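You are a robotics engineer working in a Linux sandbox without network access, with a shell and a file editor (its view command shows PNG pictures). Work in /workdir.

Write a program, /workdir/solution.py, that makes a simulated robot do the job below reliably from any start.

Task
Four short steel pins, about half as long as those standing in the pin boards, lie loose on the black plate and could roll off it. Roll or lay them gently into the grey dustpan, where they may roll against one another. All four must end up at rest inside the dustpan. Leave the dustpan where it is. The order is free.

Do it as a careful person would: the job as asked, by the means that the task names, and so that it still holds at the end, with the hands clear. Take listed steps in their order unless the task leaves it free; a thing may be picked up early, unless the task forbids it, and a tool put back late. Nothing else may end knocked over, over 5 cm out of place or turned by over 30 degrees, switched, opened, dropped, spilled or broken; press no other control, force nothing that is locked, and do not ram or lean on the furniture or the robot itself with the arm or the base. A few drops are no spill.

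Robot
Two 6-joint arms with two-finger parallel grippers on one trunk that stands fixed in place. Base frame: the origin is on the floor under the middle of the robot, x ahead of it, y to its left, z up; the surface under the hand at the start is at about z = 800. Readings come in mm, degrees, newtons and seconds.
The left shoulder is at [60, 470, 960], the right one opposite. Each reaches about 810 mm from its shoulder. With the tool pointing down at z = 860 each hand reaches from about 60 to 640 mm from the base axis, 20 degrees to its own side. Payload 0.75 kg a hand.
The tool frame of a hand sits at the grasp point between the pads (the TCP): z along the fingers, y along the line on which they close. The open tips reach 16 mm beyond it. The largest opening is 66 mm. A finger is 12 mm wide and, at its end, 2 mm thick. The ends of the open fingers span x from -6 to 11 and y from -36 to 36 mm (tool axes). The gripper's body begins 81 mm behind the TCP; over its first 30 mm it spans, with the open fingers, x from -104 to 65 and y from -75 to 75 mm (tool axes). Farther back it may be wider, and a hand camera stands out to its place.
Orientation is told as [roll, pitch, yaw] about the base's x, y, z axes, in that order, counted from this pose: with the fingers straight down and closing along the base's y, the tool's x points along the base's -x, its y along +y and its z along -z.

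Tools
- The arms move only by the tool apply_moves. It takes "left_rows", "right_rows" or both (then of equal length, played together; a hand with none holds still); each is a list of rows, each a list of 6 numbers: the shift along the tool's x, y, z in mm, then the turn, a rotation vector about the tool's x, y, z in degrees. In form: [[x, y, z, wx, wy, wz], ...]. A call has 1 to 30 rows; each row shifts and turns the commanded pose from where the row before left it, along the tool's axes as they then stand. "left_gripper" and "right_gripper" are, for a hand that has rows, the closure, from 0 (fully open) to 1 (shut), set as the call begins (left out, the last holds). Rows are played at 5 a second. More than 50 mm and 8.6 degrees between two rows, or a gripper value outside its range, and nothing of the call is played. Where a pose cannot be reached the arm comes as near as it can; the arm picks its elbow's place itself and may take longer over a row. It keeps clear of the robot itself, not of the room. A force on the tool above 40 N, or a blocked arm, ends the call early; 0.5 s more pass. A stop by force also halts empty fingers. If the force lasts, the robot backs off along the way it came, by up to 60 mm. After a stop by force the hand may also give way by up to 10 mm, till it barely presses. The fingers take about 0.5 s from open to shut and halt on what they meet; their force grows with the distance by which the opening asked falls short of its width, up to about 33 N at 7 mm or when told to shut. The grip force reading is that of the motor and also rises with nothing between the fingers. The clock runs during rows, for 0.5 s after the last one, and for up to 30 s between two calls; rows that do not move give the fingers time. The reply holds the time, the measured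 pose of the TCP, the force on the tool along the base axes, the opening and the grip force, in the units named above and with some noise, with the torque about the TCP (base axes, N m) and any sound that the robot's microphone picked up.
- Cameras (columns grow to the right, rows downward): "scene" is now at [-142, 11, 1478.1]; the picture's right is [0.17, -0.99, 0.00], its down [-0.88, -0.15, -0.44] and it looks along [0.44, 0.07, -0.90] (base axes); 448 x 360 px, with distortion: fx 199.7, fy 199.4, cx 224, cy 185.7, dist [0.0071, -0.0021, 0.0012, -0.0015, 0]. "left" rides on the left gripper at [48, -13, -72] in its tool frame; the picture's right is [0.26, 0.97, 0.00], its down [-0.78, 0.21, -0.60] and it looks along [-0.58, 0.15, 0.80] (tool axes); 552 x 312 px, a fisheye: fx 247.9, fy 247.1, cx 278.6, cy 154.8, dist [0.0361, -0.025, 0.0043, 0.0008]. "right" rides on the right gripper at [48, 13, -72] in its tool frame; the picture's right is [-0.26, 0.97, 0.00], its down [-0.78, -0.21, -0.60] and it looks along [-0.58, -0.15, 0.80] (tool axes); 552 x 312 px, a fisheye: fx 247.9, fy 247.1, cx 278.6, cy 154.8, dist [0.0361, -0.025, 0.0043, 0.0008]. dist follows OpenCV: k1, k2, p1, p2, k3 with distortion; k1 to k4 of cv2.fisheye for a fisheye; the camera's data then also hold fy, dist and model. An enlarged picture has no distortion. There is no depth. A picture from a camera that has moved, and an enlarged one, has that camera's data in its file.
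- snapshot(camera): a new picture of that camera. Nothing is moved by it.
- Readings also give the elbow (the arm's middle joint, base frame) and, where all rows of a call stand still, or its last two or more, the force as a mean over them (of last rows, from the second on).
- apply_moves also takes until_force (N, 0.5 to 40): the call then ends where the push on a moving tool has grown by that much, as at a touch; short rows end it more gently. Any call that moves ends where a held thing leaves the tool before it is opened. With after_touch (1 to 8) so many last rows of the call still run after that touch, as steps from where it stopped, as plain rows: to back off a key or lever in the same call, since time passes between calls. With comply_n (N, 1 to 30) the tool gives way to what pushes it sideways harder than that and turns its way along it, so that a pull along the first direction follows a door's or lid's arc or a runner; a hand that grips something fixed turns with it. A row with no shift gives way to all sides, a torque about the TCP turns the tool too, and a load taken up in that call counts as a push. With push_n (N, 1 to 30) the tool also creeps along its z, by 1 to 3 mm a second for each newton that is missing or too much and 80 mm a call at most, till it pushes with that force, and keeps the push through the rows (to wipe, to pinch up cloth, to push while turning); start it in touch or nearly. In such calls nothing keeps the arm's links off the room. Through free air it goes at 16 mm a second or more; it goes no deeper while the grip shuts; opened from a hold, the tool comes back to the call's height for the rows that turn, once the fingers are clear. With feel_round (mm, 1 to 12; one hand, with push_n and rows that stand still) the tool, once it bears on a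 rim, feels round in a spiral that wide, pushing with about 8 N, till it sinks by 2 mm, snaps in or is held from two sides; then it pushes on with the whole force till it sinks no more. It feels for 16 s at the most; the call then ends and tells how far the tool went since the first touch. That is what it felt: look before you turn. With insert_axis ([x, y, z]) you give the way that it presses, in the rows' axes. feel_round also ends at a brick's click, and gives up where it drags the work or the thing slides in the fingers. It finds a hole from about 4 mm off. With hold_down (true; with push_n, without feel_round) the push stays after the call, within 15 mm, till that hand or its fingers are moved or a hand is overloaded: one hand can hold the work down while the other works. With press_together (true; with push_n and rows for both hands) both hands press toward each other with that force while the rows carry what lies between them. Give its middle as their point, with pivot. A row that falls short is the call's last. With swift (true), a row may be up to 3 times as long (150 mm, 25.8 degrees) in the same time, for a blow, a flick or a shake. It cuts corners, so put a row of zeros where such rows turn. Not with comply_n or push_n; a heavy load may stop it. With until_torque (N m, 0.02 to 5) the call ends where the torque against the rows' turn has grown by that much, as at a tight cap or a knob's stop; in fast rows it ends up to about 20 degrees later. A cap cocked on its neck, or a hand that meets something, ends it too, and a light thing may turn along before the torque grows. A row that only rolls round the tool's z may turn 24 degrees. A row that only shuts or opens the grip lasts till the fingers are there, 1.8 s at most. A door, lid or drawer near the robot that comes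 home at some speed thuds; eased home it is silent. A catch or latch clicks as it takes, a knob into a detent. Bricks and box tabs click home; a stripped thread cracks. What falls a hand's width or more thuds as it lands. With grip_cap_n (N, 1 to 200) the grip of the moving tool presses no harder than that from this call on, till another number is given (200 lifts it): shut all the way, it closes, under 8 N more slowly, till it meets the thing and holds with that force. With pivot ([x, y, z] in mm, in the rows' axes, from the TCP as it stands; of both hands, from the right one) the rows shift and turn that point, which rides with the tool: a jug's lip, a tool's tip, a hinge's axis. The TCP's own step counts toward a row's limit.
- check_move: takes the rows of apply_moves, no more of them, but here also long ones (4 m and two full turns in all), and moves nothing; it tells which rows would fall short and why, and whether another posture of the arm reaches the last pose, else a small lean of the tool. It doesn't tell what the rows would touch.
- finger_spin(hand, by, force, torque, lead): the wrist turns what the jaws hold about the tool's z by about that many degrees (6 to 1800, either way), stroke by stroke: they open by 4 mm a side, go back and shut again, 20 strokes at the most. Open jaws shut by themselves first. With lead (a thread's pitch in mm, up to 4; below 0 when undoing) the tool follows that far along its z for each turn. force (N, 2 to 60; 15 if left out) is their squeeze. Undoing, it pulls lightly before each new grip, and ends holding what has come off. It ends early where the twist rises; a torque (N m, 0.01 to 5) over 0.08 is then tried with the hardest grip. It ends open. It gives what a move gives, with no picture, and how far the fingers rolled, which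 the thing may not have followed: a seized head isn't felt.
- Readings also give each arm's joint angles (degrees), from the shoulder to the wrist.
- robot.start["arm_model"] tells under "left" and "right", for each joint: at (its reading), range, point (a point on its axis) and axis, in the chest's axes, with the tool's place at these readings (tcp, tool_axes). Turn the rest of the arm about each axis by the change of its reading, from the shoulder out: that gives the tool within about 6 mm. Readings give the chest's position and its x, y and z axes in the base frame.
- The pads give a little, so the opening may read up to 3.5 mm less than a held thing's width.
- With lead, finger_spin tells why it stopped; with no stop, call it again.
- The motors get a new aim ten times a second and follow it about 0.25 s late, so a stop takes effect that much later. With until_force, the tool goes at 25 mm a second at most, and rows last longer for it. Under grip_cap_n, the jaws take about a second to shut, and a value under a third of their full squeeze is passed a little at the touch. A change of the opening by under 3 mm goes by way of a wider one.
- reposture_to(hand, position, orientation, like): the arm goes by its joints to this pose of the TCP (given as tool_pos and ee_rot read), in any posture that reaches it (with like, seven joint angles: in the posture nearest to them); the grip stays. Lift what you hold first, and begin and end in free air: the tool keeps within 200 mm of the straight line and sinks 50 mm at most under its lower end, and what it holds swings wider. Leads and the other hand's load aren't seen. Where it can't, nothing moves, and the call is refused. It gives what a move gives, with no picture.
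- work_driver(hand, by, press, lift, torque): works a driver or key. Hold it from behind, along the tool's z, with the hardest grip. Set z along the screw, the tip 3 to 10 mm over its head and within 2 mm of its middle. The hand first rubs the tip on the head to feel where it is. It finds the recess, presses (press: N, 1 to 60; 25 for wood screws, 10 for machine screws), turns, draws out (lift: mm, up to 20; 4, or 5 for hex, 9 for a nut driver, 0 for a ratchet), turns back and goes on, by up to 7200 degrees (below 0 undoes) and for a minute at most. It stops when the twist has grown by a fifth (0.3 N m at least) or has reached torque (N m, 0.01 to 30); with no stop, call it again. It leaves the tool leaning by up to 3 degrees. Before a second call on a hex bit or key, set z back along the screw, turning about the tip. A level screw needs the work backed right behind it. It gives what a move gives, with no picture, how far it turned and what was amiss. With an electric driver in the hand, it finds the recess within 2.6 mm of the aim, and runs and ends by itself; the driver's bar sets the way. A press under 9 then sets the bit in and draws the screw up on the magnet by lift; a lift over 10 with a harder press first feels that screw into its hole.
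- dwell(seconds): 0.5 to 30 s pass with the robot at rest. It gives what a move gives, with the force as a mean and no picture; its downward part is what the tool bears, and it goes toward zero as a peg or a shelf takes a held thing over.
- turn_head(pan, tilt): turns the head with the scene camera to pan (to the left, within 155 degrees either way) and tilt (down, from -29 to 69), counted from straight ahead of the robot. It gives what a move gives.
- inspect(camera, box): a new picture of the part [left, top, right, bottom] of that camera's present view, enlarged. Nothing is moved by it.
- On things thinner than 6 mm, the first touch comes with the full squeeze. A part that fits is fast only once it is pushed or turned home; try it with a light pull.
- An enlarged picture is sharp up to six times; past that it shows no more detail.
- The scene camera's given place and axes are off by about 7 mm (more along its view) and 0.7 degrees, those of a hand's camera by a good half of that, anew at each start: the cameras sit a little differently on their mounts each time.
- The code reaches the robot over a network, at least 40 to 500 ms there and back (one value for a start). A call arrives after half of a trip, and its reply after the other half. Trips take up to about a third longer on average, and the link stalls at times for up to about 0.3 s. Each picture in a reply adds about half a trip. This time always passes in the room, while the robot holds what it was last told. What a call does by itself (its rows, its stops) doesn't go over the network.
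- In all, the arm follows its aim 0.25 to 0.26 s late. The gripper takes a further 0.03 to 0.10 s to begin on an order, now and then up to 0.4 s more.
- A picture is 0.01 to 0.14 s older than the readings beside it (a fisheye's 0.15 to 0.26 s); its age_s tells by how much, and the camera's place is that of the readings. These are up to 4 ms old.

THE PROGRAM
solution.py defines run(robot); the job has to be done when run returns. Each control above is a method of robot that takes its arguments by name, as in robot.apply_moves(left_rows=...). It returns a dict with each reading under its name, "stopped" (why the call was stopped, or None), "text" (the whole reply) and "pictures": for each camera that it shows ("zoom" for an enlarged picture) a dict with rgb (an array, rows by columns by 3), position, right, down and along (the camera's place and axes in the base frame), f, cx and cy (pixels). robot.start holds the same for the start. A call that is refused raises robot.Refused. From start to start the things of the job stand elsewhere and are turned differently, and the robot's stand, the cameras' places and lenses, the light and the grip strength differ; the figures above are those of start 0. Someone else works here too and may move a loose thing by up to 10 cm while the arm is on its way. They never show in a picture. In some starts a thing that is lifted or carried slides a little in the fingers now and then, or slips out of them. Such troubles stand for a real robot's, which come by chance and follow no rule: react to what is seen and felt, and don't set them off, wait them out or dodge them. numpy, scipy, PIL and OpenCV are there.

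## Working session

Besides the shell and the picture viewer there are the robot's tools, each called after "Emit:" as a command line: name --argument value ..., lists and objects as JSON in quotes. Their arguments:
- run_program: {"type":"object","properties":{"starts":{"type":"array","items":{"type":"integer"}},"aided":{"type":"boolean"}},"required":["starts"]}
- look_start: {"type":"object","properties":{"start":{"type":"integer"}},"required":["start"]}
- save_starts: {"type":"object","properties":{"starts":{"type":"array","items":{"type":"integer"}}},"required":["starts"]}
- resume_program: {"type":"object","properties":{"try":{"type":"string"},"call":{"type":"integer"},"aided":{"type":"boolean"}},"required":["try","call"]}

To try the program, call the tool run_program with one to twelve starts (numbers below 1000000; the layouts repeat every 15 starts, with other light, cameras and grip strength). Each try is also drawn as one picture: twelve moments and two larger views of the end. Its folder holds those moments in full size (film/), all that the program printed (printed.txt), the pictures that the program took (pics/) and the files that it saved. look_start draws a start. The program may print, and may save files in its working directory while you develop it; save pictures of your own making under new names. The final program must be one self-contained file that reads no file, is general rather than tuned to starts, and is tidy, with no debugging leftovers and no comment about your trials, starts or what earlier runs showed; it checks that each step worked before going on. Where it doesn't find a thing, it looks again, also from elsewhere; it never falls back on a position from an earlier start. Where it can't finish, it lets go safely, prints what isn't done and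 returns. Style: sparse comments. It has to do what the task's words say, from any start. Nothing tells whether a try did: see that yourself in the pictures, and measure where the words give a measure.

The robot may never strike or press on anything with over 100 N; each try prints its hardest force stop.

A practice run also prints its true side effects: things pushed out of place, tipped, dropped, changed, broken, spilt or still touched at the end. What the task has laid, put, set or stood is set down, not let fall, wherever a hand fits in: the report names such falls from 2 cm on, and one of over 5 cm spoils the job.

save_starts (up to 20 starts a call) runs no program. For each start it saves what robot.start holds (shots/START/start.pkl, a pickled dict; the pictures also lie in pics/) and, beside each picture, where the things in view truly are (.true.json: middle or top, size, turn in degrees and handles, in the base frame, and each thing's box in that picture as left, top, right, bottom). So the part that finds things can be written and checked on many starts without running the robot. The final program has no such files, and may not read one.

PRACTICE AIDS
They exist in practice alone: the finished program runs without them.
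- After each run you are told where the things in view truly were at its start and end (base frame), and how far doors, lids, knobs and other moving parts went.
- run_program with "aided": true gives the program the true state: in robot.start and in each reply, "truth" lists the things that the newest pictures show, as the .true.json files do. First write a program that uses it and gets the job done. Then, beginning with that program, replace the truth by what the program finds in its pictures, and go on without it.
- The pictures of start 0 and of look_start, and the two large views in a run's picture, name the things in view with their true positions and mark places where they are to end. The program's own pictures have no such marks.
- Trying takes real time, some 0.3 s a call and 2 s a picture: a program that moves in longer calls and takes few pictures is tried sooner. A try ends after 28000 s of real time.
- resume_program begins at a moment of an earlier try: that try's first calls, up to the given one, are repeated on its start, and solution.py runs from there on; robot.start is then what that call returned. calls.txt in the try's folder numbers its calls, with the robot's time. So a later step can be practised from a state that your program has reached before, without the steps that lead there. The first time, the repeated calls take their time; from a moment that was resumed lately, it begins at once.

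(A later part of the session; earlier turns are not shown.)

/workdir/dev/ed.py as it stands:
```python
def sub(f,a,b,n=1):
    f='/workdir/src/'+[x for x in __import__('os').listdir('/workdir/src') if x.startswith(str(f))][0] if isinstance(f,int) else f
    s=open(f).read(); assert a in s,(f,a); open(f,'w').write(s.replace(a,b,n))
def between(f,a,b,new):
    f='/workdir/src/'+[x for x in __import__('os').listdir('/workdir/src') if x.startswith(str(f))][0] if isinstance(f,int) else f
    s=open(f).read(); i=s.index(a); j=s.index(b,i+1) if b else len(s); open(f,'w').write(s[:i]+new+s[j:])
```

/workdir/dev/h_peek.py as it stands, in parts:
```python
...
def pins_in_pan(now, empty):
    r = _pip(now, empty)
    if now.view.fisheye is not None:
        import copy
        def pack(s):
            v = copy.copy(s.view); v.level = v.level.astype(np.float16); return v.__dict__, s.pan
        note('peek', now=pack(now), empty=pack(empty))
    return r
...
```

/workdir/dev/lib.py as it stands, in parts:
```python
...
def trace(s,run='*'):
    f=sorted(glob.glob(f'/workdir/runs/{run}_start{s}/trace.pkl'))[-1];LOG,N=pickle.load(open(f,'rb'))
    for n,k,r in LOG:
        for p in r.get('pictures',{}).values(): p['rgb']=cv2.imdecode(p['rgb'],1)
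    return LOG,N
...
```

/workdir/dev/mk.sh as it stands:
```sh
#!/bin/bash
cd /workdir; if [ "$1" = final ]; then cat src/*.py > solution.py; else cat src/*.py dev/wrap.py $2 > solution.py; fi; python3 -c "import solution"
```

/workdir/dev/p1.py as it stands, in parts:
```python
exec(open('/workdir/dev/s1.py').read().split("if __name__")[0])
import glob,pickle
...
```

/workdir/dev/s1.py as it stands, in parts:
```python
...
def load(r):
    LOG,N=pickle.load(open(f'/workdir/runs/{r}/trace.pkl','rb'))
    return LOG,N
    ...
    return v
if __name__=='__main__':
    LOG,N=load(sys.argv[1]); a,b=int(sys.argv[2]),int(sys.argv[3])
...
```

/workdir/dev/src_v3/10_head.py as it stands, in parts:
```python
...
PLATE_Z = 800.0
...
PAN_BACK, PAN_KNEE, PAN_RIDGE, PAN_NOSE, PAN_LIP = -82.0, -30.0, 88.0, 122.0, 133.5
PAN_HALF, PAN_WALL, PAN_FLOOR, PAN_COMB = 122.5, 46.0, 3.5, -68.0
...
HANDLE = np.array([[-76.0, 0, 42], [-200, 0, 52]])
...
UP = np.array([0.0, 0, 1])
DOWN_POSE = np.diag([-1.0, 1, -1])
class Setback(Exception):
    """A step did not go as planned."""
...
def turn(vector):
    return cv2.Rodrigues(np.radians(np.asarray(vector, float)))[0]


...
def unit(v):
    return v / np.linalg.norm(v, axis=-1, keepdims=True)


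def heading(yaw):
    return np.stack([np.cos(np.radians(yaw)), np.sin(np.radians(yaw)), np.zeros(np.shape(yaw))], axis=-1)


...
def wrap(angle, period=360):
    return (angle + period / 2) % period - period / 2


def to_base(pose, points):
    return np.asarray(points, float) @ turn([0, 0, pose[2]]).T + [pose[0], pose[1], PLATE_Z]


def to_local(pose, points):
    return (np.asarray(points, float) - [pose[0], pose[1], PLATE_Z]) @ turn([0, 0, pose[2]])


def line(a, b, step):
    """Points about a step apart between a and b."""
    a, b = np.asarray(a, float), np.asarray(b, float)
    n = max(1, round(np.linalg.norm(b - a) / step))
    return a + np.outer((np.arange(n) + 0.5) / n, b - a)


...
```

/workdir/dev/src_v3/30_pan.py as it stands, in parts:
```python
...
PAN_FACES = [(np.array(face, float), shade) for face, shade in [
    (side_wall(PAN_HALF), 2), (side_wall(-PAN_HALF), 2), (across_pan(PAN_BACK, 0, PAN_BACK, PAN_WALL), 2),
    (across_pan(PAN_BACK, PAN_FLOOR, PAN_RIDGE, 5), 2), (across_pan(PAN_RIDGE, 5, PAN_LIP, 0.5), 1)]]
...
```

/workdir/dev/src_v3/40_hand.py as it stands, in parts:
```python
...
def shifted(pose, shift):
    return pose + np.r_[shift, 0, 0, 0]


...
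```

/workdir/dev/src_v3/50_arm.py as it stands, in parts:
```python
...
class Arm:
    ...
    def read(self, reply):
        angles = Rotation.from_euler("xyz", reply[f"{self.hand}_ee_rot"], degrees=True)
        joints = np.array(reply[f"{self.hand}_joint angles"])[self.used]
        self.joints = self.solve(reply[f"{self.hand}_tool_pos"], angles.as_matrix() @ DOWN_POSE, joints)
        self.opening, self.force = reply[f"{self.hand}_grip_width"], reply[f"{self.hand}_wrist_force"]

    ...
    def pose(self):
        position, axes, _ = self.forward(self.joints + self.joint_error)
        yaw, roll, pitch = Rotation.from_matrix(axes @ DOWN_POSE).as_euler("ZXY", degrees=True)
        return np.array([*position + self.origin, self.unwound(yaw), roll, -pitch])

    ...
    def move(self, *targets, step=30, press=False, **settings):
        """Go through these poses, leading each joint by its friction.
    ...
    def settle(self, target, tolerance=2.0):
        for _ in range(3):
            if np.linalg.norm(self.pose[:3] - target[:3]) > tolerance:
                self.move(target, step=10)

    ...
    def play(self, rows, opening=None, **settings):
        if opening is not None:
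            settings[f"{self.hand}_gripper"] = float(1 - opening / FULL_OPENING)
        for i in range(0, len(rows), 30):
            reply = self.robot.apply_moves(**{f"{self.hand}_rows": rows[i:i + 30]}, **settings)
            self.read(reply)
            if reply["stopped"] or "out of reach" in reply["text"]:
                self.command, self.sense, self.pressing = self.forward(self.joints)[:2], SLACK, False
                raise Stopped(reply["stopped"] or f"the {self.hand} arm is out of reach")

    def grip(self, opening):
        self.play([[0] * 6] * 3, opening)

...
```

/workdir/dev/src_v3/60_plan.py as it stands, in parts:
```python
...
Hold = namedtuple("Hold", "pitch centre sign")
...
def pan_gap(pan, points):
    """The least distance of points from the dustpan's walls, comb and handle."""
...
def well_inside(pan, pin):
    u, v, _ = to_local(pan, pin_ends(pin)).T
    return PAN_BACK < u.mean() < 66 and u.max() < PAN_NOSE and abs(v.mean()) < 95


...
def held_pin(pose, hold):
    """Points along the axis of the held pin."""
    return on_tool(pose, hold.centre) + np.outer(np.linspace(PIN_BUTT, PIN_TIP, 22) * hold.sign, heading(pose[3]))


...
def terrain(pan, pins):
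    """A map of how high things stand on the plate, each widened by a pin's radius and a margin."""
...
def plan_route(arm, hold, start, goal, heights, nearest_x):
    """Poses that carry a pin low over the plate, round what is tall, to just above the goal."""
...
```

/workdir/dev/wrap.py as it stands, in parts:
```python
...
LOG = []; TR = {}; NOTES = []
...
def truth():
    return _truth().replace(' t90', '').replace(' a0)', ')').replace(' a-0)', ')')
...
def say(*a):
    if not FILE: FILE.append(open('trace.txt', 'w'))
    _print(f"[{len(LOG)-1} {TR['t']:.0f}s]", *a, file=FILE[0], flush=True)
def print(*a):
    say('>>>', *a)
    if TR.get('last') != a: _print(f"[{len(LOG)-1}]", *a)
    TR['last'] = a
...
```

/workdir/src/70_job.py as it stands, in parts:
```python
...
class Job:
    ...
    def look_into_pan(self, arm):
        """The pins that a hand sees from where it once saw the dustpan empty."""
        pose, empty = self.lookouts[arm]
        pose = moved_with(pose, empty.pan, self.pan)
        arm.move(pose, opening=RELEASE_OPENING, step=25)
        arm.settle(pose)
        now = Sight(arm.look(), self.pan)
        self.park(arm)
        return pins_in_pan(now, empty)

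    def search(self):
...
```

View /tmp/p1.png

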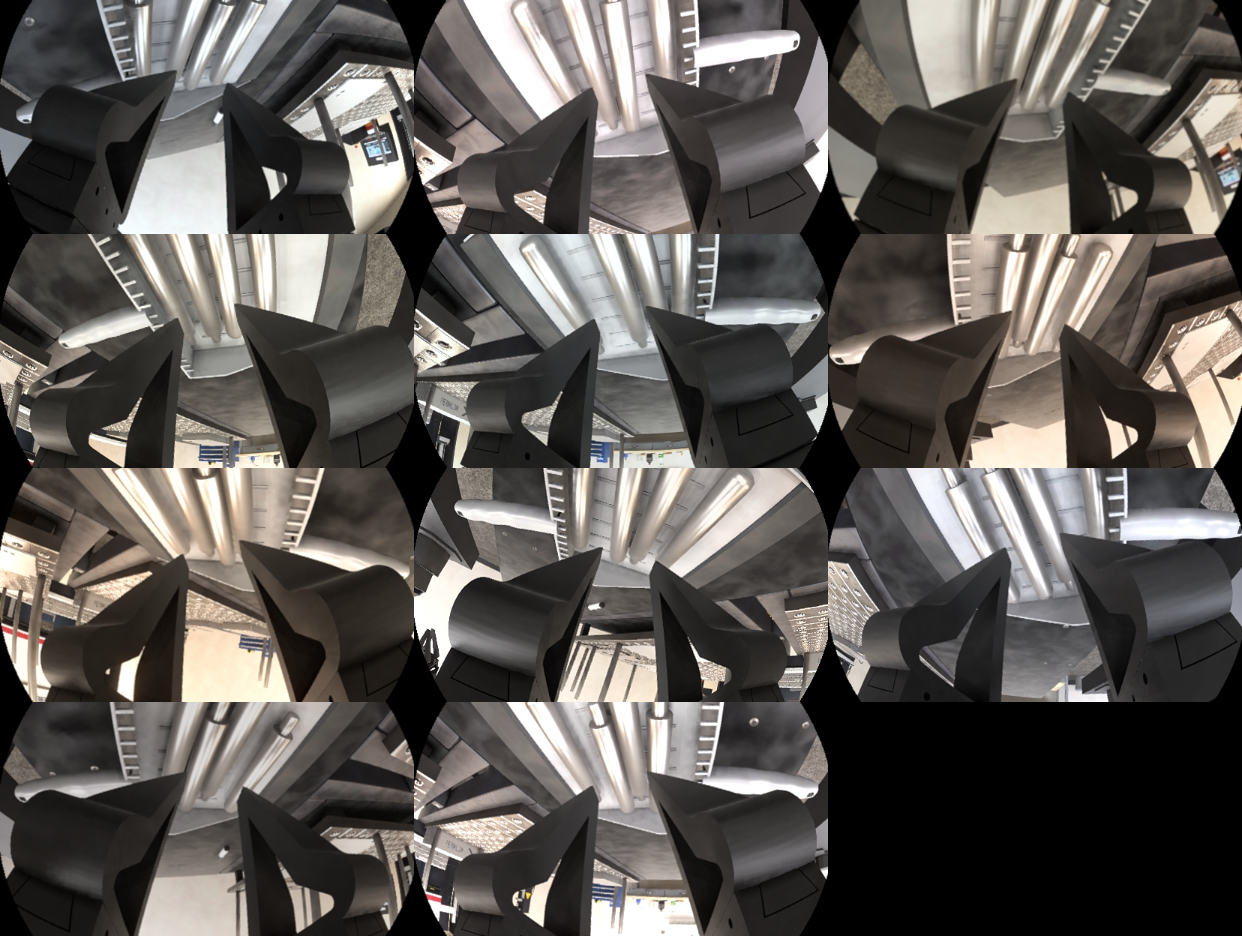

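```bash
cd /workdir; cat > /tmp/e.py <<'EOF'
exec(open('/workdir/dev/ed.py').read())
sub(70, '''        return pins_in_pan(now, empty)
''', '''        return [pin for pin in pins_in_pan(now, empty) if well_inside(self.pan, pin)]
''')
EOF
python3 /tmp/e.py
cat > dev/r1.py <<'EOF'
exec(open('/workdir/dev/s1.py').read().split("if __name__")[0])
import glob
# where along the carries does the pin hang, in the pan's frame
tot=dict(all=0,lip=0,wall=0,inside=0,edge=0); ims=[]
for f in sorted(glob.glob('/workdir/runs/01[4568]*/trace.pkl')):
    r=f.split('/')[3]; LOG,N=load(r)
    pan=[n for n in N if n['kind']=='survey'][-1]['pan']
    im=np.zeros((300,500,3),np.uint8)
    px=lambda p:(int(250-p[1]/2),int(300-(p[0]-150)/2))
    for face,_ in PAN_FACES: cv2.polylines(im,[np.array([px(p) for p in to_base(pan,face)])],True,(120,120,120))
    cv2.line(im,*[px(p) for p in to_base(pan,HANDLE)],(120,120,120),8)
    for i,n in enumerate(N):
        if n['kind']=='picked':
            hold=Hold(*n['hold']); c=n['call']; hand=[m for m in N[:i] if m['kind']=='grip'][-1]['hand']
            e=[m for m in N[i:] if m['kind'] in('carried','stop')][0]
            rep=LOG[c][2]; P=np.array(rep[hand+'_tool_pos']); R=Rotation.from_euler('xyz',rep[hand+'_ee_rot'],degrees=True).as_matrix()@DOWN_POSE
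            k=0
            for j in range(c+1,e['call']+1):
                if LOG[j][0]!='apply_moves': continue
                for row in LOG[j][1][hand+'_rows']:
                    P=P+R@np.array(row[:3]); R=R@turn(row[3:]); k+=1
                    com=P+R@hold.centre; ax=R@np.array([np.cos(np.radians(hold.pitch)),0,np.sin(np.radians(hold.pitch))]); ax=unit(ax*[1,1,0])
                    u,v,z=to_local(pan,com); tot['all']+=1
                    pts=to_local(pan,com+np.outer(np.linspace(-80,80,17),ax))
                    wall=((np.abs(np.abs(pts[:,1])-PAN_HALF)<8)&(pts[:,0]>PAN_BACK)&(pts[:,0]<110)).any() or ((np.abs(pts[:,0]-PAN_BACK)<12)&(np.abs(pts[:,1])<PAN_HALF)).any() or ((pts[:,0]<PAN_BACK)&(pts[:,0]>-210)&(np.abs(pts[:,1])<15)).any()
                    lip=((pts[:,0]>85)&(pts[:,0]<140)&(np.abs(pts[:,1])<PAN_HALF)).mean()>0.3
                    kind='wall' if wall else 'lip' if lip else 'inside' if -82<u<88 and abs(v)<120 else None
                    if kind: tot[kind]+=1
                    col={'wall':(0,0,255),'lip':(0,200,255),'inside':(0,255,0),None:(255,200,150)}[kind]
                    if k%3==0: cv2.line(im,px(com-80*ax),px(com+80*ax),tuple(c*0.6 for c in col),1)
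                    cv2.circle(im,px(com),2,col,-1)
            if e['kind']=='stop': cv2.circle(im,px(e['pose']),8,(255,0,255),2)
    cv2.putText(im,r,(5,15),0,0.5,(255,255,255)); ims.append((int(r.split('start')[1])%15,im))
print(tot)
ims=[dict(ims)[k] for k in range(15) if k in dict(ims)]
while len(ims)%3: ims.append(ims[0]*0)
cv2.imwrite('/tmp/r1.png',np.vstack([np.hstack(ims[i:i+3]) for i in range(0,len(ims),3)]))
EOF
python3 dev/r1.py
```

```text
{'all': 4861, 'lip': 369, 'wall': 804, 'inside': 757, 'edge': 0}
```

View /tmp/r1.png

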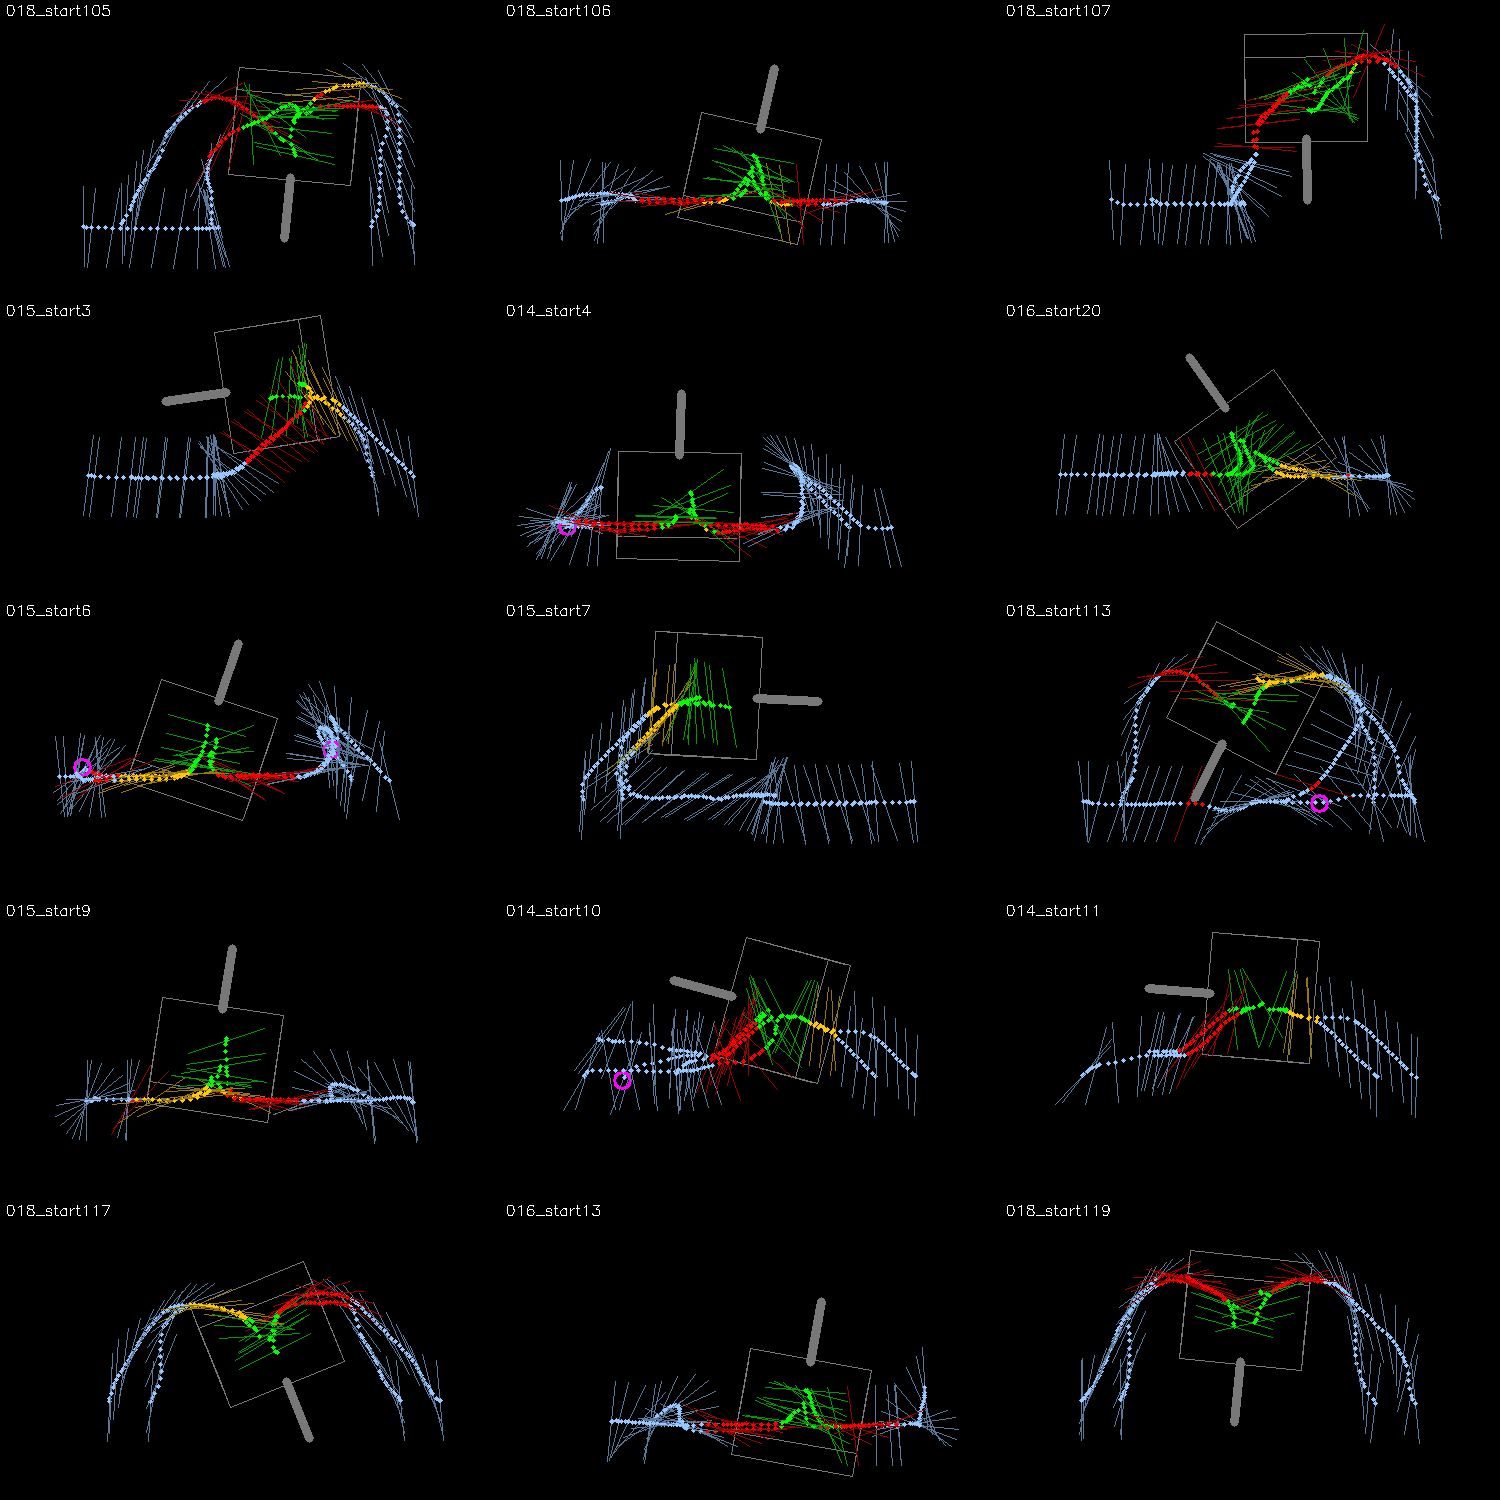

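```bash
cd /workdir; cat > dev/h_drop.py <<'EOF'

# ---- injected drops
_carry = Job.carry; _search = Job.search; D = {'n': 0, 's': 0}
class Abort(Exception): pass
def carry(j, arm, lay):
    rng = D.setdefault('rng', np.random.default_rng(int(j.robot.start['pictures']['scene']['rgb'].sum())))
    if D['n'] >= 3 or rng.random() > 0.6: return _carry(j, arm, lay)
    D['n'] += 1
    route = plan_route(arm, j.hold, arm.pose, shifted(lay.pose, lay.push), terrain(j.pan, j.loose + j.laid), j.area[0][0] - 12)
    def hazard(p):
        pts = to_local(j.pan, held_pin(p, j.hold))
        return ((np.abs(pts[:, 1]) < PAN_HALF + 5) & (pts[:, 0] < 140) & ((pts[:, 0] > 85) | (pts[:, 0] > -30) & (np.abs(pts[:, 1]) > PAN_HALF - 8))).any() and abs(wrap(p[3] - j.pan[2], 180)) > 45 and abs(heading(j.pan[2])[0]) > 0.6
    near = [k for k in range(3, len(route)) if not hazard(route[k]) and pan_gap(j.pan, held_pin(route[k], j.hold) * [1, 1, 0] + (PLATE_Z + 11) * UP) < 90]
    if not near: return _carry(j, arm, lay)
    k = rng.choice(near)
    arm.move(route[0], step=7); arm.settle(route[0], 6); arm.move(*route[1:k + 1], step=16)
    q = held_pin(arm.pose, j.hold).mean(axis=0); at = to_local(j.pan, q); a = wrap(arm.pose[3] - j.pan[2] - 90, 180)
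    with suppress(Stopped): arm.grip(34)
    j.robot.dwell(seconds=2); j.robot.snapshot(camera='scene')
    print(f'DROP at {at} a{a:.0f} ->', truth())
    raise Setback('injected')
Job.carry = carry
def search(j):
    _search(j); D['s'] += not j.loose; say('SEARCH', *j.loose)
    if D['s'] >= 2: raise Abort
Job.search = search
_pt = plan_task
def plan_task(*a):
    t = _pt(*a); D['t'] = D.get('t', 0) + (t is None)
    if D['t'] >= 3: raise Abort
    return t
traceback.print_exc = lambda: None; traceback.format_exc = lambda f=traceback.format_exc: f()[-300:] if 'Abort' not in f() else 'ABORT'
EOF
dev/mk.sh dev dev/h_drop.py
```

```text
(no output)
```

Emit:
run_program --starts '[120,121,122,123,125,127,128,130]' --aided true

```text
start 120: the program ran to its end; ended at 463 s after 279 calls; force stops 0; side effects: none; picture: runs/019_start120/film.png
truly, at the start (base frame, mm): short locating pin middle [306.0, 250.0, 811.0], turned -90.0 degrees; dustpan top [473.0, -88.0, 805.0], turned -5.0 degrees; short locating pin middle [305.0, -250.0, 811.0], turned -90.0 degrees; short locating pin middle [306.0, 330.0, 811.0], turned -90.0 degrees; short locating pin middle [305.0, -330.0, 811.0], turned -90.0 degrees; dustpan middle [435.0, -85.0, 832.0], turned -5.0 degrees; locating pin middle [693.0, -197.0, 1010.0], turned -90.0 degrees; marker pen middle [550.0, -420.0, 809.0], turned -90.0 degrees
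truly, at the end (base frame, mm): short locating pin middle [433.0, -86.0, 814.0], turned 173.0 degrees; dustpan top [473.0, -88.0, 805.0], turned -5.0 degrees; short locating pin middle [406.0, -80.0, 814.0], turned 174.0 degrees; short locating pin middle [512.0, -81.0, 815.0], turned 175.0 degrees; short locating pin middle [457.0, -82.0, 815.0], turned 173.0 degrees; marker pen middle [550.0, -420.0, 809.0], turned -90.0 degrees
truly, parts that move: long blank flange turns from -100 (shut) to 100 (open) degrees: 0 at the start, 0 to 0 on the way, 0 at the end; long blank flange turns from -100 (shut) to 100 (open) degrees: -0 at the start, -0 to -0 on the way, -0 at the end; long blank flange turns from -100 (shut) to 100 (open) degrees: -0 at the start, -0 to -0 on the way, -0 at the end
[37] DROP at [ 55.4 201.   32.8] a52 -> pan[473. -88.  -5.] (540,106,11 a-44) (305,-250,11) (306,330,11) (305,-330,11)
[37] Looking again: injected.
[89] Looking again: stopped in row 3 (right hand): the held thing left the tool; the commanded pose is now the measured one.
[111] DROP at [  65.2 -186.    32.9] a-58 -> pan[473. -88.  -5.] in(0,-3,15) (523,-272,11 a27) (306,330,11) (305,-330,11)
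[111] Looking again: injected.
[202] Looking again: stopped in row 13 (left hand): the held thing left the tool; the commanded pose is now the measured one.
[279] All four pins lie in the dustpan.
[279] END pan[473. -88.  -5.] in(-40,-1,14 a-2) in(-67,2,14 a-1) in(38,10,15) in(-16,5,15 a-2) maxF 27

start 121: the program ran to its end; ended at 304 s after 195 calls; force stops 0; side effects: short locating pin was let fall 4 cm into its place; picture: runs/019_start121/film.png
truly, at the start (base frame, mm): short locating pin middle [356.0, 300.0, 811.0], turned -90.0 degrees; dustpan top [420.0, -5.0, 805.0], turned 167.0 degrees; short locating pin middle [355.0, -200.0, 811.0], turned -90.0 degrees; short locating pin middle [356.0, 380.0, 811.0], turned -90.0 degrees; short locating pin middle [355.0, -280.0, 811.0], turned -90.0 degrees; dustpan middle [457.0, -13.0, 832.0], turned 167.0 degrees; locating pin middle [743.0, -147.0, 1010.0], turned -90.0 degrees; marker pen middle [600.0, -370.0, 809.0], turned -90.0 degrees
truly, at the end (base frame, mm): short locating pin middle [408.0, 8.0, 815.0], turned 166.0 degrees; dustpan top [420.0, -5.0, 805.0], turned 167.0 degrees; short locating pin middle [436.0, -6.0, 815.0], turned -15.0 degrees; short locating pin middle [381.0, 27.0, 815.0], turned 168.0 degrees; short locating pin middle [480.0, -16.0, 814.0], turned 166.0 degrees
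[26] Looking again: the pin is no longer where it was.
[49] DROP at [ 30.3 143.1  79. ] a-86 -> pan[420.  -5. 167.] (356,300,11) (363,-138,11 a-8) (356,380,11) (355,-280,11)
[49] Looking again: injected.
[134] DROP at [ 113.5 -243.3   33.6] a60 -> pan[420.  -5. 167.] (362,275,11 a-42) in(-17,-3,15 a-1) (356,380,11) in(-61,-3,14 a-1)
[134] Looking again: injected.
[190] DROP at [50.2 -4.7 57.3] a1 -> pan[420.  -5. 167.] in(15,-10,15 a-1) in(-16,-3,15 a-2) in(45,-22,15 a1) in(-61,-3,14 a-1)
[190] Looking again: injected.
[195] All four pins lie in the dustpan.
[195] END pan[420.  -5. 167.] in(15,-10,15 a-1) in(-16,-3,15 a-2) in(45,-22,15 a1) in(-61,-3,14 a-1) maxF 25

start 122: the program ran to its end; ended at 422 s after 279 calls; force stops 0; side effects: short locating pin was let fall 4 cm into its place; picture: runs/019_start122/film.png
truly, at the start (base frame, mm): short locating pin middle [356.0, 200.0, 811.0], turned -90.0 degrees; dustpan top [551.0, -114.0, 805.0], turned 1.0 degrees; short locating pin middle [356.0, -300.0, 811.0], turned -90.0 degrees; short locating pin middle [356.0, 280.0, 811.0], turned -90.0 degrees; short locating pin middle [356.0, -380.0, 811.0], turned -90.0 degrees; dustpan middle [513.0, -115.0, 832.0], turned 1.0 degrees; locating pin middle [743.0, -247.0, 1010.0], turned -90.0 degrees; marker pen middle [600.0, -470.0, 809.0], turned -90.0 degrees; locating pin middle [745.0, -500.0, 1029.0], turned -90.0 degrees
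truly, at the end (base frame, mm): short locating pin middle [529.0, -110.0, 815.0], turned -179.0 degrees; dustpan top [551.0, -114.0, 805.0], turned 1.0 degrees; short locating pin middle [576.0, -132.0, 815.0], turned -179.0 degrees; short locating pin middle [605.0, -126.0, 815.0], turned 0.0 degrees; short locating pin middle [502.0, -108.0, 814.0], turned -1.0 degrees
truly, parts that move: long blank flange turns from -100 (shut) to 100 (open) degrees: 0 at the start, 0 to 0 on the way, 0 at the end; long blank flange turns from -100 (shut) to 100 (open) degrees: -0 at the start, -0 to -0 on the way, -0 at the end
[32] Looking again: stopped in row 13 (right hand): the held thing left the tool; the commanded pose is now the measured one.
[56] DROP at [ -15.8 -190.1   32.6] a-89 -> pan[ 551. -114.    1.] (356,200,11) (535,-300,11 a2) (356,280,11) (356,-380,11)
[56] Looking again: injected.
[79] DROP at [ 54.3 -24.2  49.9] a2 -> pan[ 551. -114.    1.] (356,200,11) in(52,-19,15 a1) (356,280,11) (356,-380,11)
[79] Looking again: injected.
[99] Looking again: stopped in row 13 (right hand): the held thing left the tool; the commanded pose is now the measured one.
[122] DROP at [ -10.7 -211.9   32.9] a-74 -> pan[ 551. -114.    1.] (356,200,11) in(52,-19,15 a1) (356,280,11) (547,-341,11 a196)
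[122] Looking again: injected.
[279] All four pins lie in the dustpan.
[279] END pan[ 551. -114.    1.] in(-22,4,15) in(25,-18,15) in(54,-13,15 a-1) in(-49,7,14 a-2) maxF 30

start 123: the program ran to its end; ended at 378 s after 248 calls; force stops 0; side effects: none; picture: runs/019_start123/film.png
truly, at the start (base frame, mm): short locating pin middle [406.0, 250.0, 811.0], turned -90.0 degrees; dustpan top [575.0, -26.0, 805.0], turned -82.0 degrees; short locating pin middle [405.0, -250.0, 811.0], turned -90.0 degrees; short locating pin middle [406.0, 330.0, 811.0], turned -90.0 degrees; short locating pin middle [405.0, -330.0, 811.0], turned -90.0 degrees; dustpan middle [570.0, 11.0, 832.0], turned -82.0 degrees
truly, at the end (base frame, mm): short locating pin middle [567.0, -40.0, 815.0], turned 99.0 degrees; dustpan top [575.0, -27.0, 805.0], turned -82.0 degrees; short locating pin middle [535.0, 28.0, 814.0], turned 103.0 degrees; short locating pin middle [586.0, -65.0, 815.0], turned -81.0 degrees; short locating pin middle [546.0, 7.0, 814.0], turned -78.0 degrees
[41] DROP at [ 68.7 -22.   36.1] a6 -> pan[575. -26. -82.] (406,250,11) in(68,-16,15 a5) (406,330,11) (405,-330,11)
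[41] Looking again: injected.
[65] DROP at [ 35.8 -19.7  40.3] a9 -> pan[575. -27. -82.] (406,250,11) in(33,-23,15 a9) (406,330,11) (405,-330,11)
[65] Looking again: injected.
[85] Looking again: stopped in row 11 (right hand): the held thing left the tool; the commanded pose is now the measured one.
[108] DROP at [ 87.5 -22.7  37.1] a0 -> pan[575. -27. -82.] (406,250,11) in(-60,-32,14 a5) (406,330,11) in(-37,-24,14 a4)
[108] Looking again: injected.
[117] Looking again: the pin is no longer where it was.
[248] All four pins lie in the dustpan.
[248] END pan[575. -27. -82.] in(12,-10,15 a1) in(-60,-32,14 a5) in(39,6,15 a1) in(-38,-24,14 a4) maxF 26

start 125: the program ran to its end; ended at 326 s after 212 calls; force stops 0; side effects: none; picture: runs/019_start125/film.png
truly, at the start (base frame, mm): short locating pin middle [406.0, 300.0, 811.0], turned -90.0 degrees; dustpan top [469.0, 3.0, 805.0], turned -144.0 degrees; short locating pin middle [405.0, -200.0, 811.0], turned -90.0 degrees; short locating pin middle [406.0, 380.0, 811.0], turned -90.0 degrees; short locating pin middle [405.0, -280.0, 811.0], turned -90.0 degrees; dustpan middle [500.0, 25.0, 832.0], turned -144.0 degrees
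truly, at the end (base frame, mm): short locating pin middle [519.0, 50.0, 814.0], turned 36.0 degrees; dustpan top [469.0, 3.0, 805.0], turned -144.0 degrees; short locating pin middle [477.0, -35.0, 815.0], turned 20.0 degrees; short locating pin middle [498.0, 35.0, 814.0], turned 36.0 degrees; short locating pin middle [422.0, -5.0, 815.0], turned 29.0 degrees
[101] DROP at [122.   63.5  37. ] a-64 -> pan[ 469.    3. -144.] in(-56,-9,14) in(118,61,16 a-65 t94) in(-19,-9,15 a1) (405,-280,11)
[101] Looking again: injected.
[155] DROP at [165.8 111.5  36.7] a-56 -> pan[ 469.    3. -144.] in(-57,-8,14) in(39,37,15 a-21) in(-19,-9,15 a1) (342,-163,11 a70)
[155] Looking again: injected.
[177] DROP at [149.2  81.1  36.7] a-54 -> pan[ 469.    3. -144.] in(-57,-8,14) in(39,37,15 a-21) in(-19,-9,15 a1) (400,-144,15 a73 t93)
[177] Looking again: injected.
[212] All four pins lie in the dustpan.
[212] END pan[ 469.    3. -144.] in(-68,-9,14) in(16,35,15 a-16) in(-42,-9,14) in(43,-21,15 a-7) maxF 27

start 127: the program ran to its end; ended at 561 s after 326 calls; force stops 0; side effects: none; picture: runs/019_start127/film.png
truly, at the start (base frame, mm): short locating pin middle [356.0, 250.0, 811.0], turned -90.0 degrees; dustpan top [556.0, 57.0, 805.0], turned 87.0 degrees; short locating pin middle [355.0, -250.0, 811.0], turned -90.0 degrees; short locating pin middle [356.0, 330.0, 811.0], turned -90.0 degrees; short locating pin middle [355.0, -330.0, 811.0], turned -90.0 degrees; dustpan middle [554.0, 19.0, 832.0], turned 87.0 degrees
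truly, at the end (base frame, mm): short locating pin middle [522.0, 17.0, 814.0], turned 72.0 degrees; dustpan top [556.0, 56.0, 805.0], turned 87.0 degrees; short locating pin middle [559.0, 73.0, 815.0], turned -97.0 degrees; short locating pin middle [544.0, 52.0, 815.0], turned -97.0 degrees; short locating pin middle [557.0, 107.0, 815.0], turned 86.0 degrees
[36] DROP at [194.2 172.   32.4] a0 -> pan[556.  57.  87.] (403,258,11 a-3) (355,-250,11) (356,330,11) (355,-330,11)
[36] Looking again: injected.
[57] Looking again: stopped in row 1 (left hand): the held thing left the tool; the commanded pose is now the measured one.
[101] DROP at [169.6  68.8  31.6] a-3 -> pan[556.  57.  87.] (503,239,11 a-6) (355,-250,11) (356,330,11) (355,-330,11)
[101] Looking again: injected.
[122] Looking again: stopped in row 12 (left hand): the held thing left the tool; the commanded pose is now the measured one.
[146] Looking again: stopped in row 17 (left hand): the held thing left the tool; the commanded pose is now the measured one.
[260] Looking again: stopped in row 13 (right hand): the held thing left the tool; the commanded pose is now the measured one.
[326] All four pins lie in the dustpan.
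[326] END pan[556.  56.  87.] in(-41,32,14 a-15) in(17,-2,15 a-4) in(-5,12,15 a-4) in(51,2,15 a-1) maxF 30

start 128: the program ran to its end; ended at 339 s after 186 calls; force stops 0; side effects: short locating pin was let fall 2 cm into its place; short locating pin was let fall 4 cm into its place; picture: runs/019_start128/film.png
truly, at the start (base frame, mm): short locating pin middle [356.0, 250.0, 811.0], turned -90.0 degrees; dustpan top [536.0, 17.0, 805.0], turned -27.0 degrees; short locating pin middle [355.0, -250.0, 811.0], turned -90.0 degrees; short locating pin middle [356.0, 330.0, 811.0], turned -90.0 degrees; short locating pin middle [355.0, -330.0, 811.0], turned -90.0 degrees; dustpan middle [503.0, 34.0, 832.0], turned -27.0 degrees; locating pin middle [743.0, -197.0, 1010.0], turned -90.0 degrees
truly, at the end (base frame, mm): short locating pin middle [514.0, 35.0, 815.0], turned 156.0 degrees; dustpan top [536.0, 17.0, 805.0], turned -27.0 degrees; short locating pin middle [534.0, 3.0, 815.0], turned -24.0 degrees; short locating pin middle [576.0, -18.0, 815.0], turned 154.0 degrees; short locating pin middle [556.0, -4.0, 815.0], turned 156.0 degrees
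truly, parts that move: long blank flange turns from -100 (shut) to 100 (open) degrees: 0 at the start, 0 to 0 on the way, 0 at the end; long blank flange turns from -100 (shut) to 100 (open) degrees: -0 at the start, -0 to -0 on the way, -0 at the end; long blank flange turns from -100 (shut) to 100 (open) degrees: -0 at the start, -0 to -0 on the way, -0 at the end
[24] Looking again: the pin is no longer where it was.
[48] DROP at [-3.5 14.4 52.4] a5 -> pan[536.  17. -27.] in(-5,7,15 a4) (355,-250,11) (356,330,11) (355,-330,11)
[48] Looking again: injected.
[72] DROP at [ 32.5 -15.5  54.1] a-0 -> pan[536.  17. -27.] in(-5,7,15 a4) in(32,-13,15) (356,330,11) (355,-330,11)
[72] Looking again: injected.
[122] DROP at [-202.4   69.5   71.3] a-87 -> pan[536.  17. -27.] in(-11,7,15 a4) in(19,-14,15 a1) (386,165,11 a-24) in(54,-12,15)
[122] Looking again: injected.
[186] All four pins lie in the dustpan.
[186] END pan[536.  17. -27.] in(-28,6,15 a3) in(5,-13,15 a3) in(52,-13,15 a1) in(27,-10,15 a3) maxF 30

start 130: the program ran to its end; ended at 389 s after 222 calls; force stops 0; side effects: none; picture: runs/019_start130/film.png
truly, at the start (base frame, mm): short locating pin middle [406.0, 250.0, 811.0], turned -90.0 degrees; dustpan top [533.0, -38.0, 805.0], turned -105.0 degrees; short locating pin middle [405.0, -250.0, 811.0], turned -90.0 degrees; short locating pin middle [406.0, 330.0, 811.0], turned -90.0 degrees; short locating pin middle [405.0, -330.0, 811.0], turned -90.0 degrees; dustpan middle [543.0, -1.0, 832.0], turned -105.0 degrees
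truly, at the end (base frame, mm): short locating pin middle [552.0, 24.0, 814.0], turned -108.0 degrees; dustpan top [533.0, -38.0, 805.0], turned -105.0 degrees; short locating pin middle [542.0, -29.0, 815.0], turned 72.0 degrees; short locating pin middle [536.0, 6.0, 814.0], turned 72.0 degrees; short locating pin middle [525.0, -81.0, 815.0], turned -105.0 degrees
truly, parts that move: long blank flange turns from -100 (shut) to 100 (open) degrees: 0 at the start, 0 to 0 on the way, 0 at the end; long blank flange turns from -100 (shut) to 100 (open) degrees: -0 at the start, -0 to -0 on the way, -0 at the end
[96] DROP at [204.6 -67.5  32.7] a20 -> pan[ 533.  -38. -105.] in(-24,1,15 a-3) (421,-218,11 a4) in(7,-12,15 a-8) (405,-330,11)
[96] Looking again: injected.
[105] Looking again: the pin is no longer where it was.
[130] DROP at [180.9  23.5  34.4] a13 -> pan[ 533.  -38. -105.] in(-25,1,15 a-3) (515,-218,11 a-2) in(7,-12,15 a-8) (405,-330,11)
[130] Looking again: injected.
[154] DROP at [134.8  11.7  38.1] a10 -> pan[ 533.  -38. -105.] in(-25,1,15 a-3) (510,-226,11 a-10) in(7,-12,15 a-8) (405,-330,11)
[154] Looking again: injected.
[222] All four pins lie in the dustpan.
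[222] END pan[ 533.  -38. -105.] in(-65,2,14 a-3) in(-11,6,15 a-3) in(-43,-8,14 a-3) in(44,3,15) maxF 32
```

```bash
cd /workdir; cat > dev/r2.py <<'EOF'
exec(open('/workdir/dev/s1.py').read().split("if __name__")[0])
import glob,re,collections
R_=collections.defaultdict(list); slips=[]
for f in sorted(glob.glob('/workdir/runs/01[45689]*/trace.pkl')):
    r=f.split('/')[3]; LOG,N=load(r); L=int(r.split('start')[1])%15
    pan=[n for n in N if n['kind']=='survey'][-1]['pan']
    for i,n in enumerate(N):
        if n['kind']=='picked':
            hold=Hold(*n['hold']); c=n['call']; hand=[m for m in N[:i] if m['kind']=='grip'][-1]['hand']
            e=[m for m in N[i:] if m['kind'] in('carried','stop','grip')][0]
            rep=LOG[c][2]; P=np.array(rep[hand+'_tool_pos']); R=Rotation.from_euler('xyz',rep[hand+'_ee_rot'],degrees=True).as_matrix()@DOWN_POSE
            seq=[]
            calls=[j for j in range(c+1,e['call']+1) if LOG[j][0]=='apply_moves']
            t0=LOG[calls[0]][2]['time']-0.5-0.2*len(LOG[calls[0]][1][hand+'_rows'])
            if e['kind']=='stop':
                if 'left the tool' in e['why']: slips.append((L,round(LOG[e['call']][2]['time']-0.5-t0,1)))
                continue
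            if e['kind']=='grip': continue
            for j in calls:
                rows=LOG[j][1][hand+'_rows']
                for k,row in enumerate(rows):
                    t=LOG[j][2]['time']-0.5-0.2*(len(rows)-k)-t0+0.3
                    P=P+R@np.array(row[:3]); R=R@turn(row[3:])
                    com=P+R@hold.centre; ax=R@np.array([np.cos(np.radians(hold.pitch)),0,np.sin(np.radians(hold.pitch))]); ax=unit(ax*[1,1,0])
                    pts=to_local(pan,com+np.outer(np.linspace(-80,80,17),ax)); u,v,z=to_local(pan,com)
                    h=((np.abs(pts[:, 1]) < PAN_HALF + 5) & (pts[:, 0] < 135) & ((pts[:, 0] > 85) | (pts[:, 0] > -30) & (np.abs(pts[:, 1]) > PAN_HALF - 8))).any() and abs(ax@heading(pan[2]))<0.7 and abs(heading(pan[2])[0])>0.6
                    seq.append((t,h,-82<u<88 and abs(v)<120 and z-14.5>47))
            s=np.array(seq); H=s[s[:,1]>0,0]; F=s[s[:,2]>0,0]
            R_[L].append((f'{H.min():.1f}-{H.max():.1f}' if len(H) else '-')+(f'(high {F.min():.1f}-{F.max():.1f})' if len(F) else '')+f'/{s[-1,0]:.0f}')
for L in sorted(R_): print(L,*R_[L][:9])
print(sorted(t for _,t in slips))
EOF
python3 dev/r2.py
```

```text
0 7.5-11.5(high 11.1-11.7)/12 5.5-10.1(high 10.5-11.5)/12 6.9-10.1/10 -/7 10.1-12.3(high 7.5-10.7)/12 8.4-12.0/13 5.7-9.3(high 10.3-10.7)/12 6.3-10.0(high 10.8-11.4)/11 -/6
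1 -(high 3.7-3.9)/8 7.1-11.1(high 9.3-9.7)/13 6.3-10.9(high 12.1-12.1)/13 6.0-9.0/10 6.4-6.4(high 4.0-4.2)/9 7.0-11.3/13 6.0-9.7(high 10.9-11.1)/11 6.2-9.5/11 7.2-11.1/13
2 -/13 5.7-9.8(high 9.8-11.4)/11 -/5 5.7-6.9(high 4.7-7.3)/9 -/6 6.5-10.7(high 5.9-8.1)/11 -/12 5.9-10.2(high 9.6-10.4)/11 -/5
3 -/7 -/7 -/5 -(high 6.2-10.4)/10 -/6 -(high 6.0-10.6)/11 -/8 -(high 5.7-6.1)/10 -/6
4 10.3-14.3/17 11.4-14.2(high 15.6-15.8)/16 7.9-10.6/12 7.3-10.0/11
5 -(high 5.9-6.5)/11 8.8-9.6(high 6.5-11.0)/11 6.2-7.4/10 5.8-9.0(high 9.4-9.8)/10 -(high 5.2-6.0)/10 9.0-9.4(high 6.2-11.2)/11 5.6-6.6/9 5.3-8.7(high 9.3-9.3)/10 7.6-7.6(high 5.6-6.4)/11
6 8.6-11.6(high 10.2-10.2)/13 10.7-13.7(high 12.1-15.6)/16 5.2-7.4/10 4.7-7.7/9
7 -/8 -/9 -/5 -/14 -/7 -/14 -/8 -/5 -/15
8 6.9-10.5(high 8.9-10.1)/12 6.8-10.2/11 9.6-12.0(high 11.8-12.0)/13 -/11 -/10 8.8-11.2/11 7.4-10.3(high 9.1-10.5)/13 7.5-10.4(high 10.2-11.2)/12 9.3-11.9/13
9 7.6-11.2/13 7.7-11.7/13 4.4-6.4/7 5.5-9.2/10
10 -(high 6.9-9.2)/10 -(high 7.1-8.3)/11 -(high 3.7-5.3)/6 -(high 5.6-6.0)/6 -/7 -(high 5.8-6.6)/10 -(high 7.2-8.8)/11 -(high 4.3-4.3)/5 -(high 7.1-7.3)/7
11 -(high 4.8-5.4)/7 -(high 6.9-9.0)/11 -/7 -(high 7.3-7.9)/8
12 6.3-9.6/12 7.4-11.4(high 11.6-13.2)/13 5.7-8.3(high 8.3-9.4)/9 7.3-10.2(high 10.2-10.6)/11 7.1-10.4(high 10.4-10.8)/13 8.4-11.4(high 9.6-12.8)/13 5.6-8.4(high 8.6-9.2)/9 7.5-10.3(high 10.3-10.3)/11
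13 -(high 3.7-4.1)/8 6.5-10.1(high 8.7-8.7)/12 6.7-9.9/11 7.0-10.2(high 10.6-11.2)/11
14 6.2-10.1(high 10.1-10.7)/12 9.1-12.7/13 7.0-11.1(high 11.3-11.7)/12 7.8-11.6/12 6.8-11.5(high 11.3-11.9)/13 10.8-14.4/15 6.2-10.6(high 10.2-11.8)/12 7.7-12.0/12
[1.5, 1.6, 1.6, 1.9, 2.0, 2.0, 3.3, 3.4, 3.6, 3.9, 3.9, 3.9, 4.0, 4.1, 4.1, 4.4, 6.0, 6.4]
```

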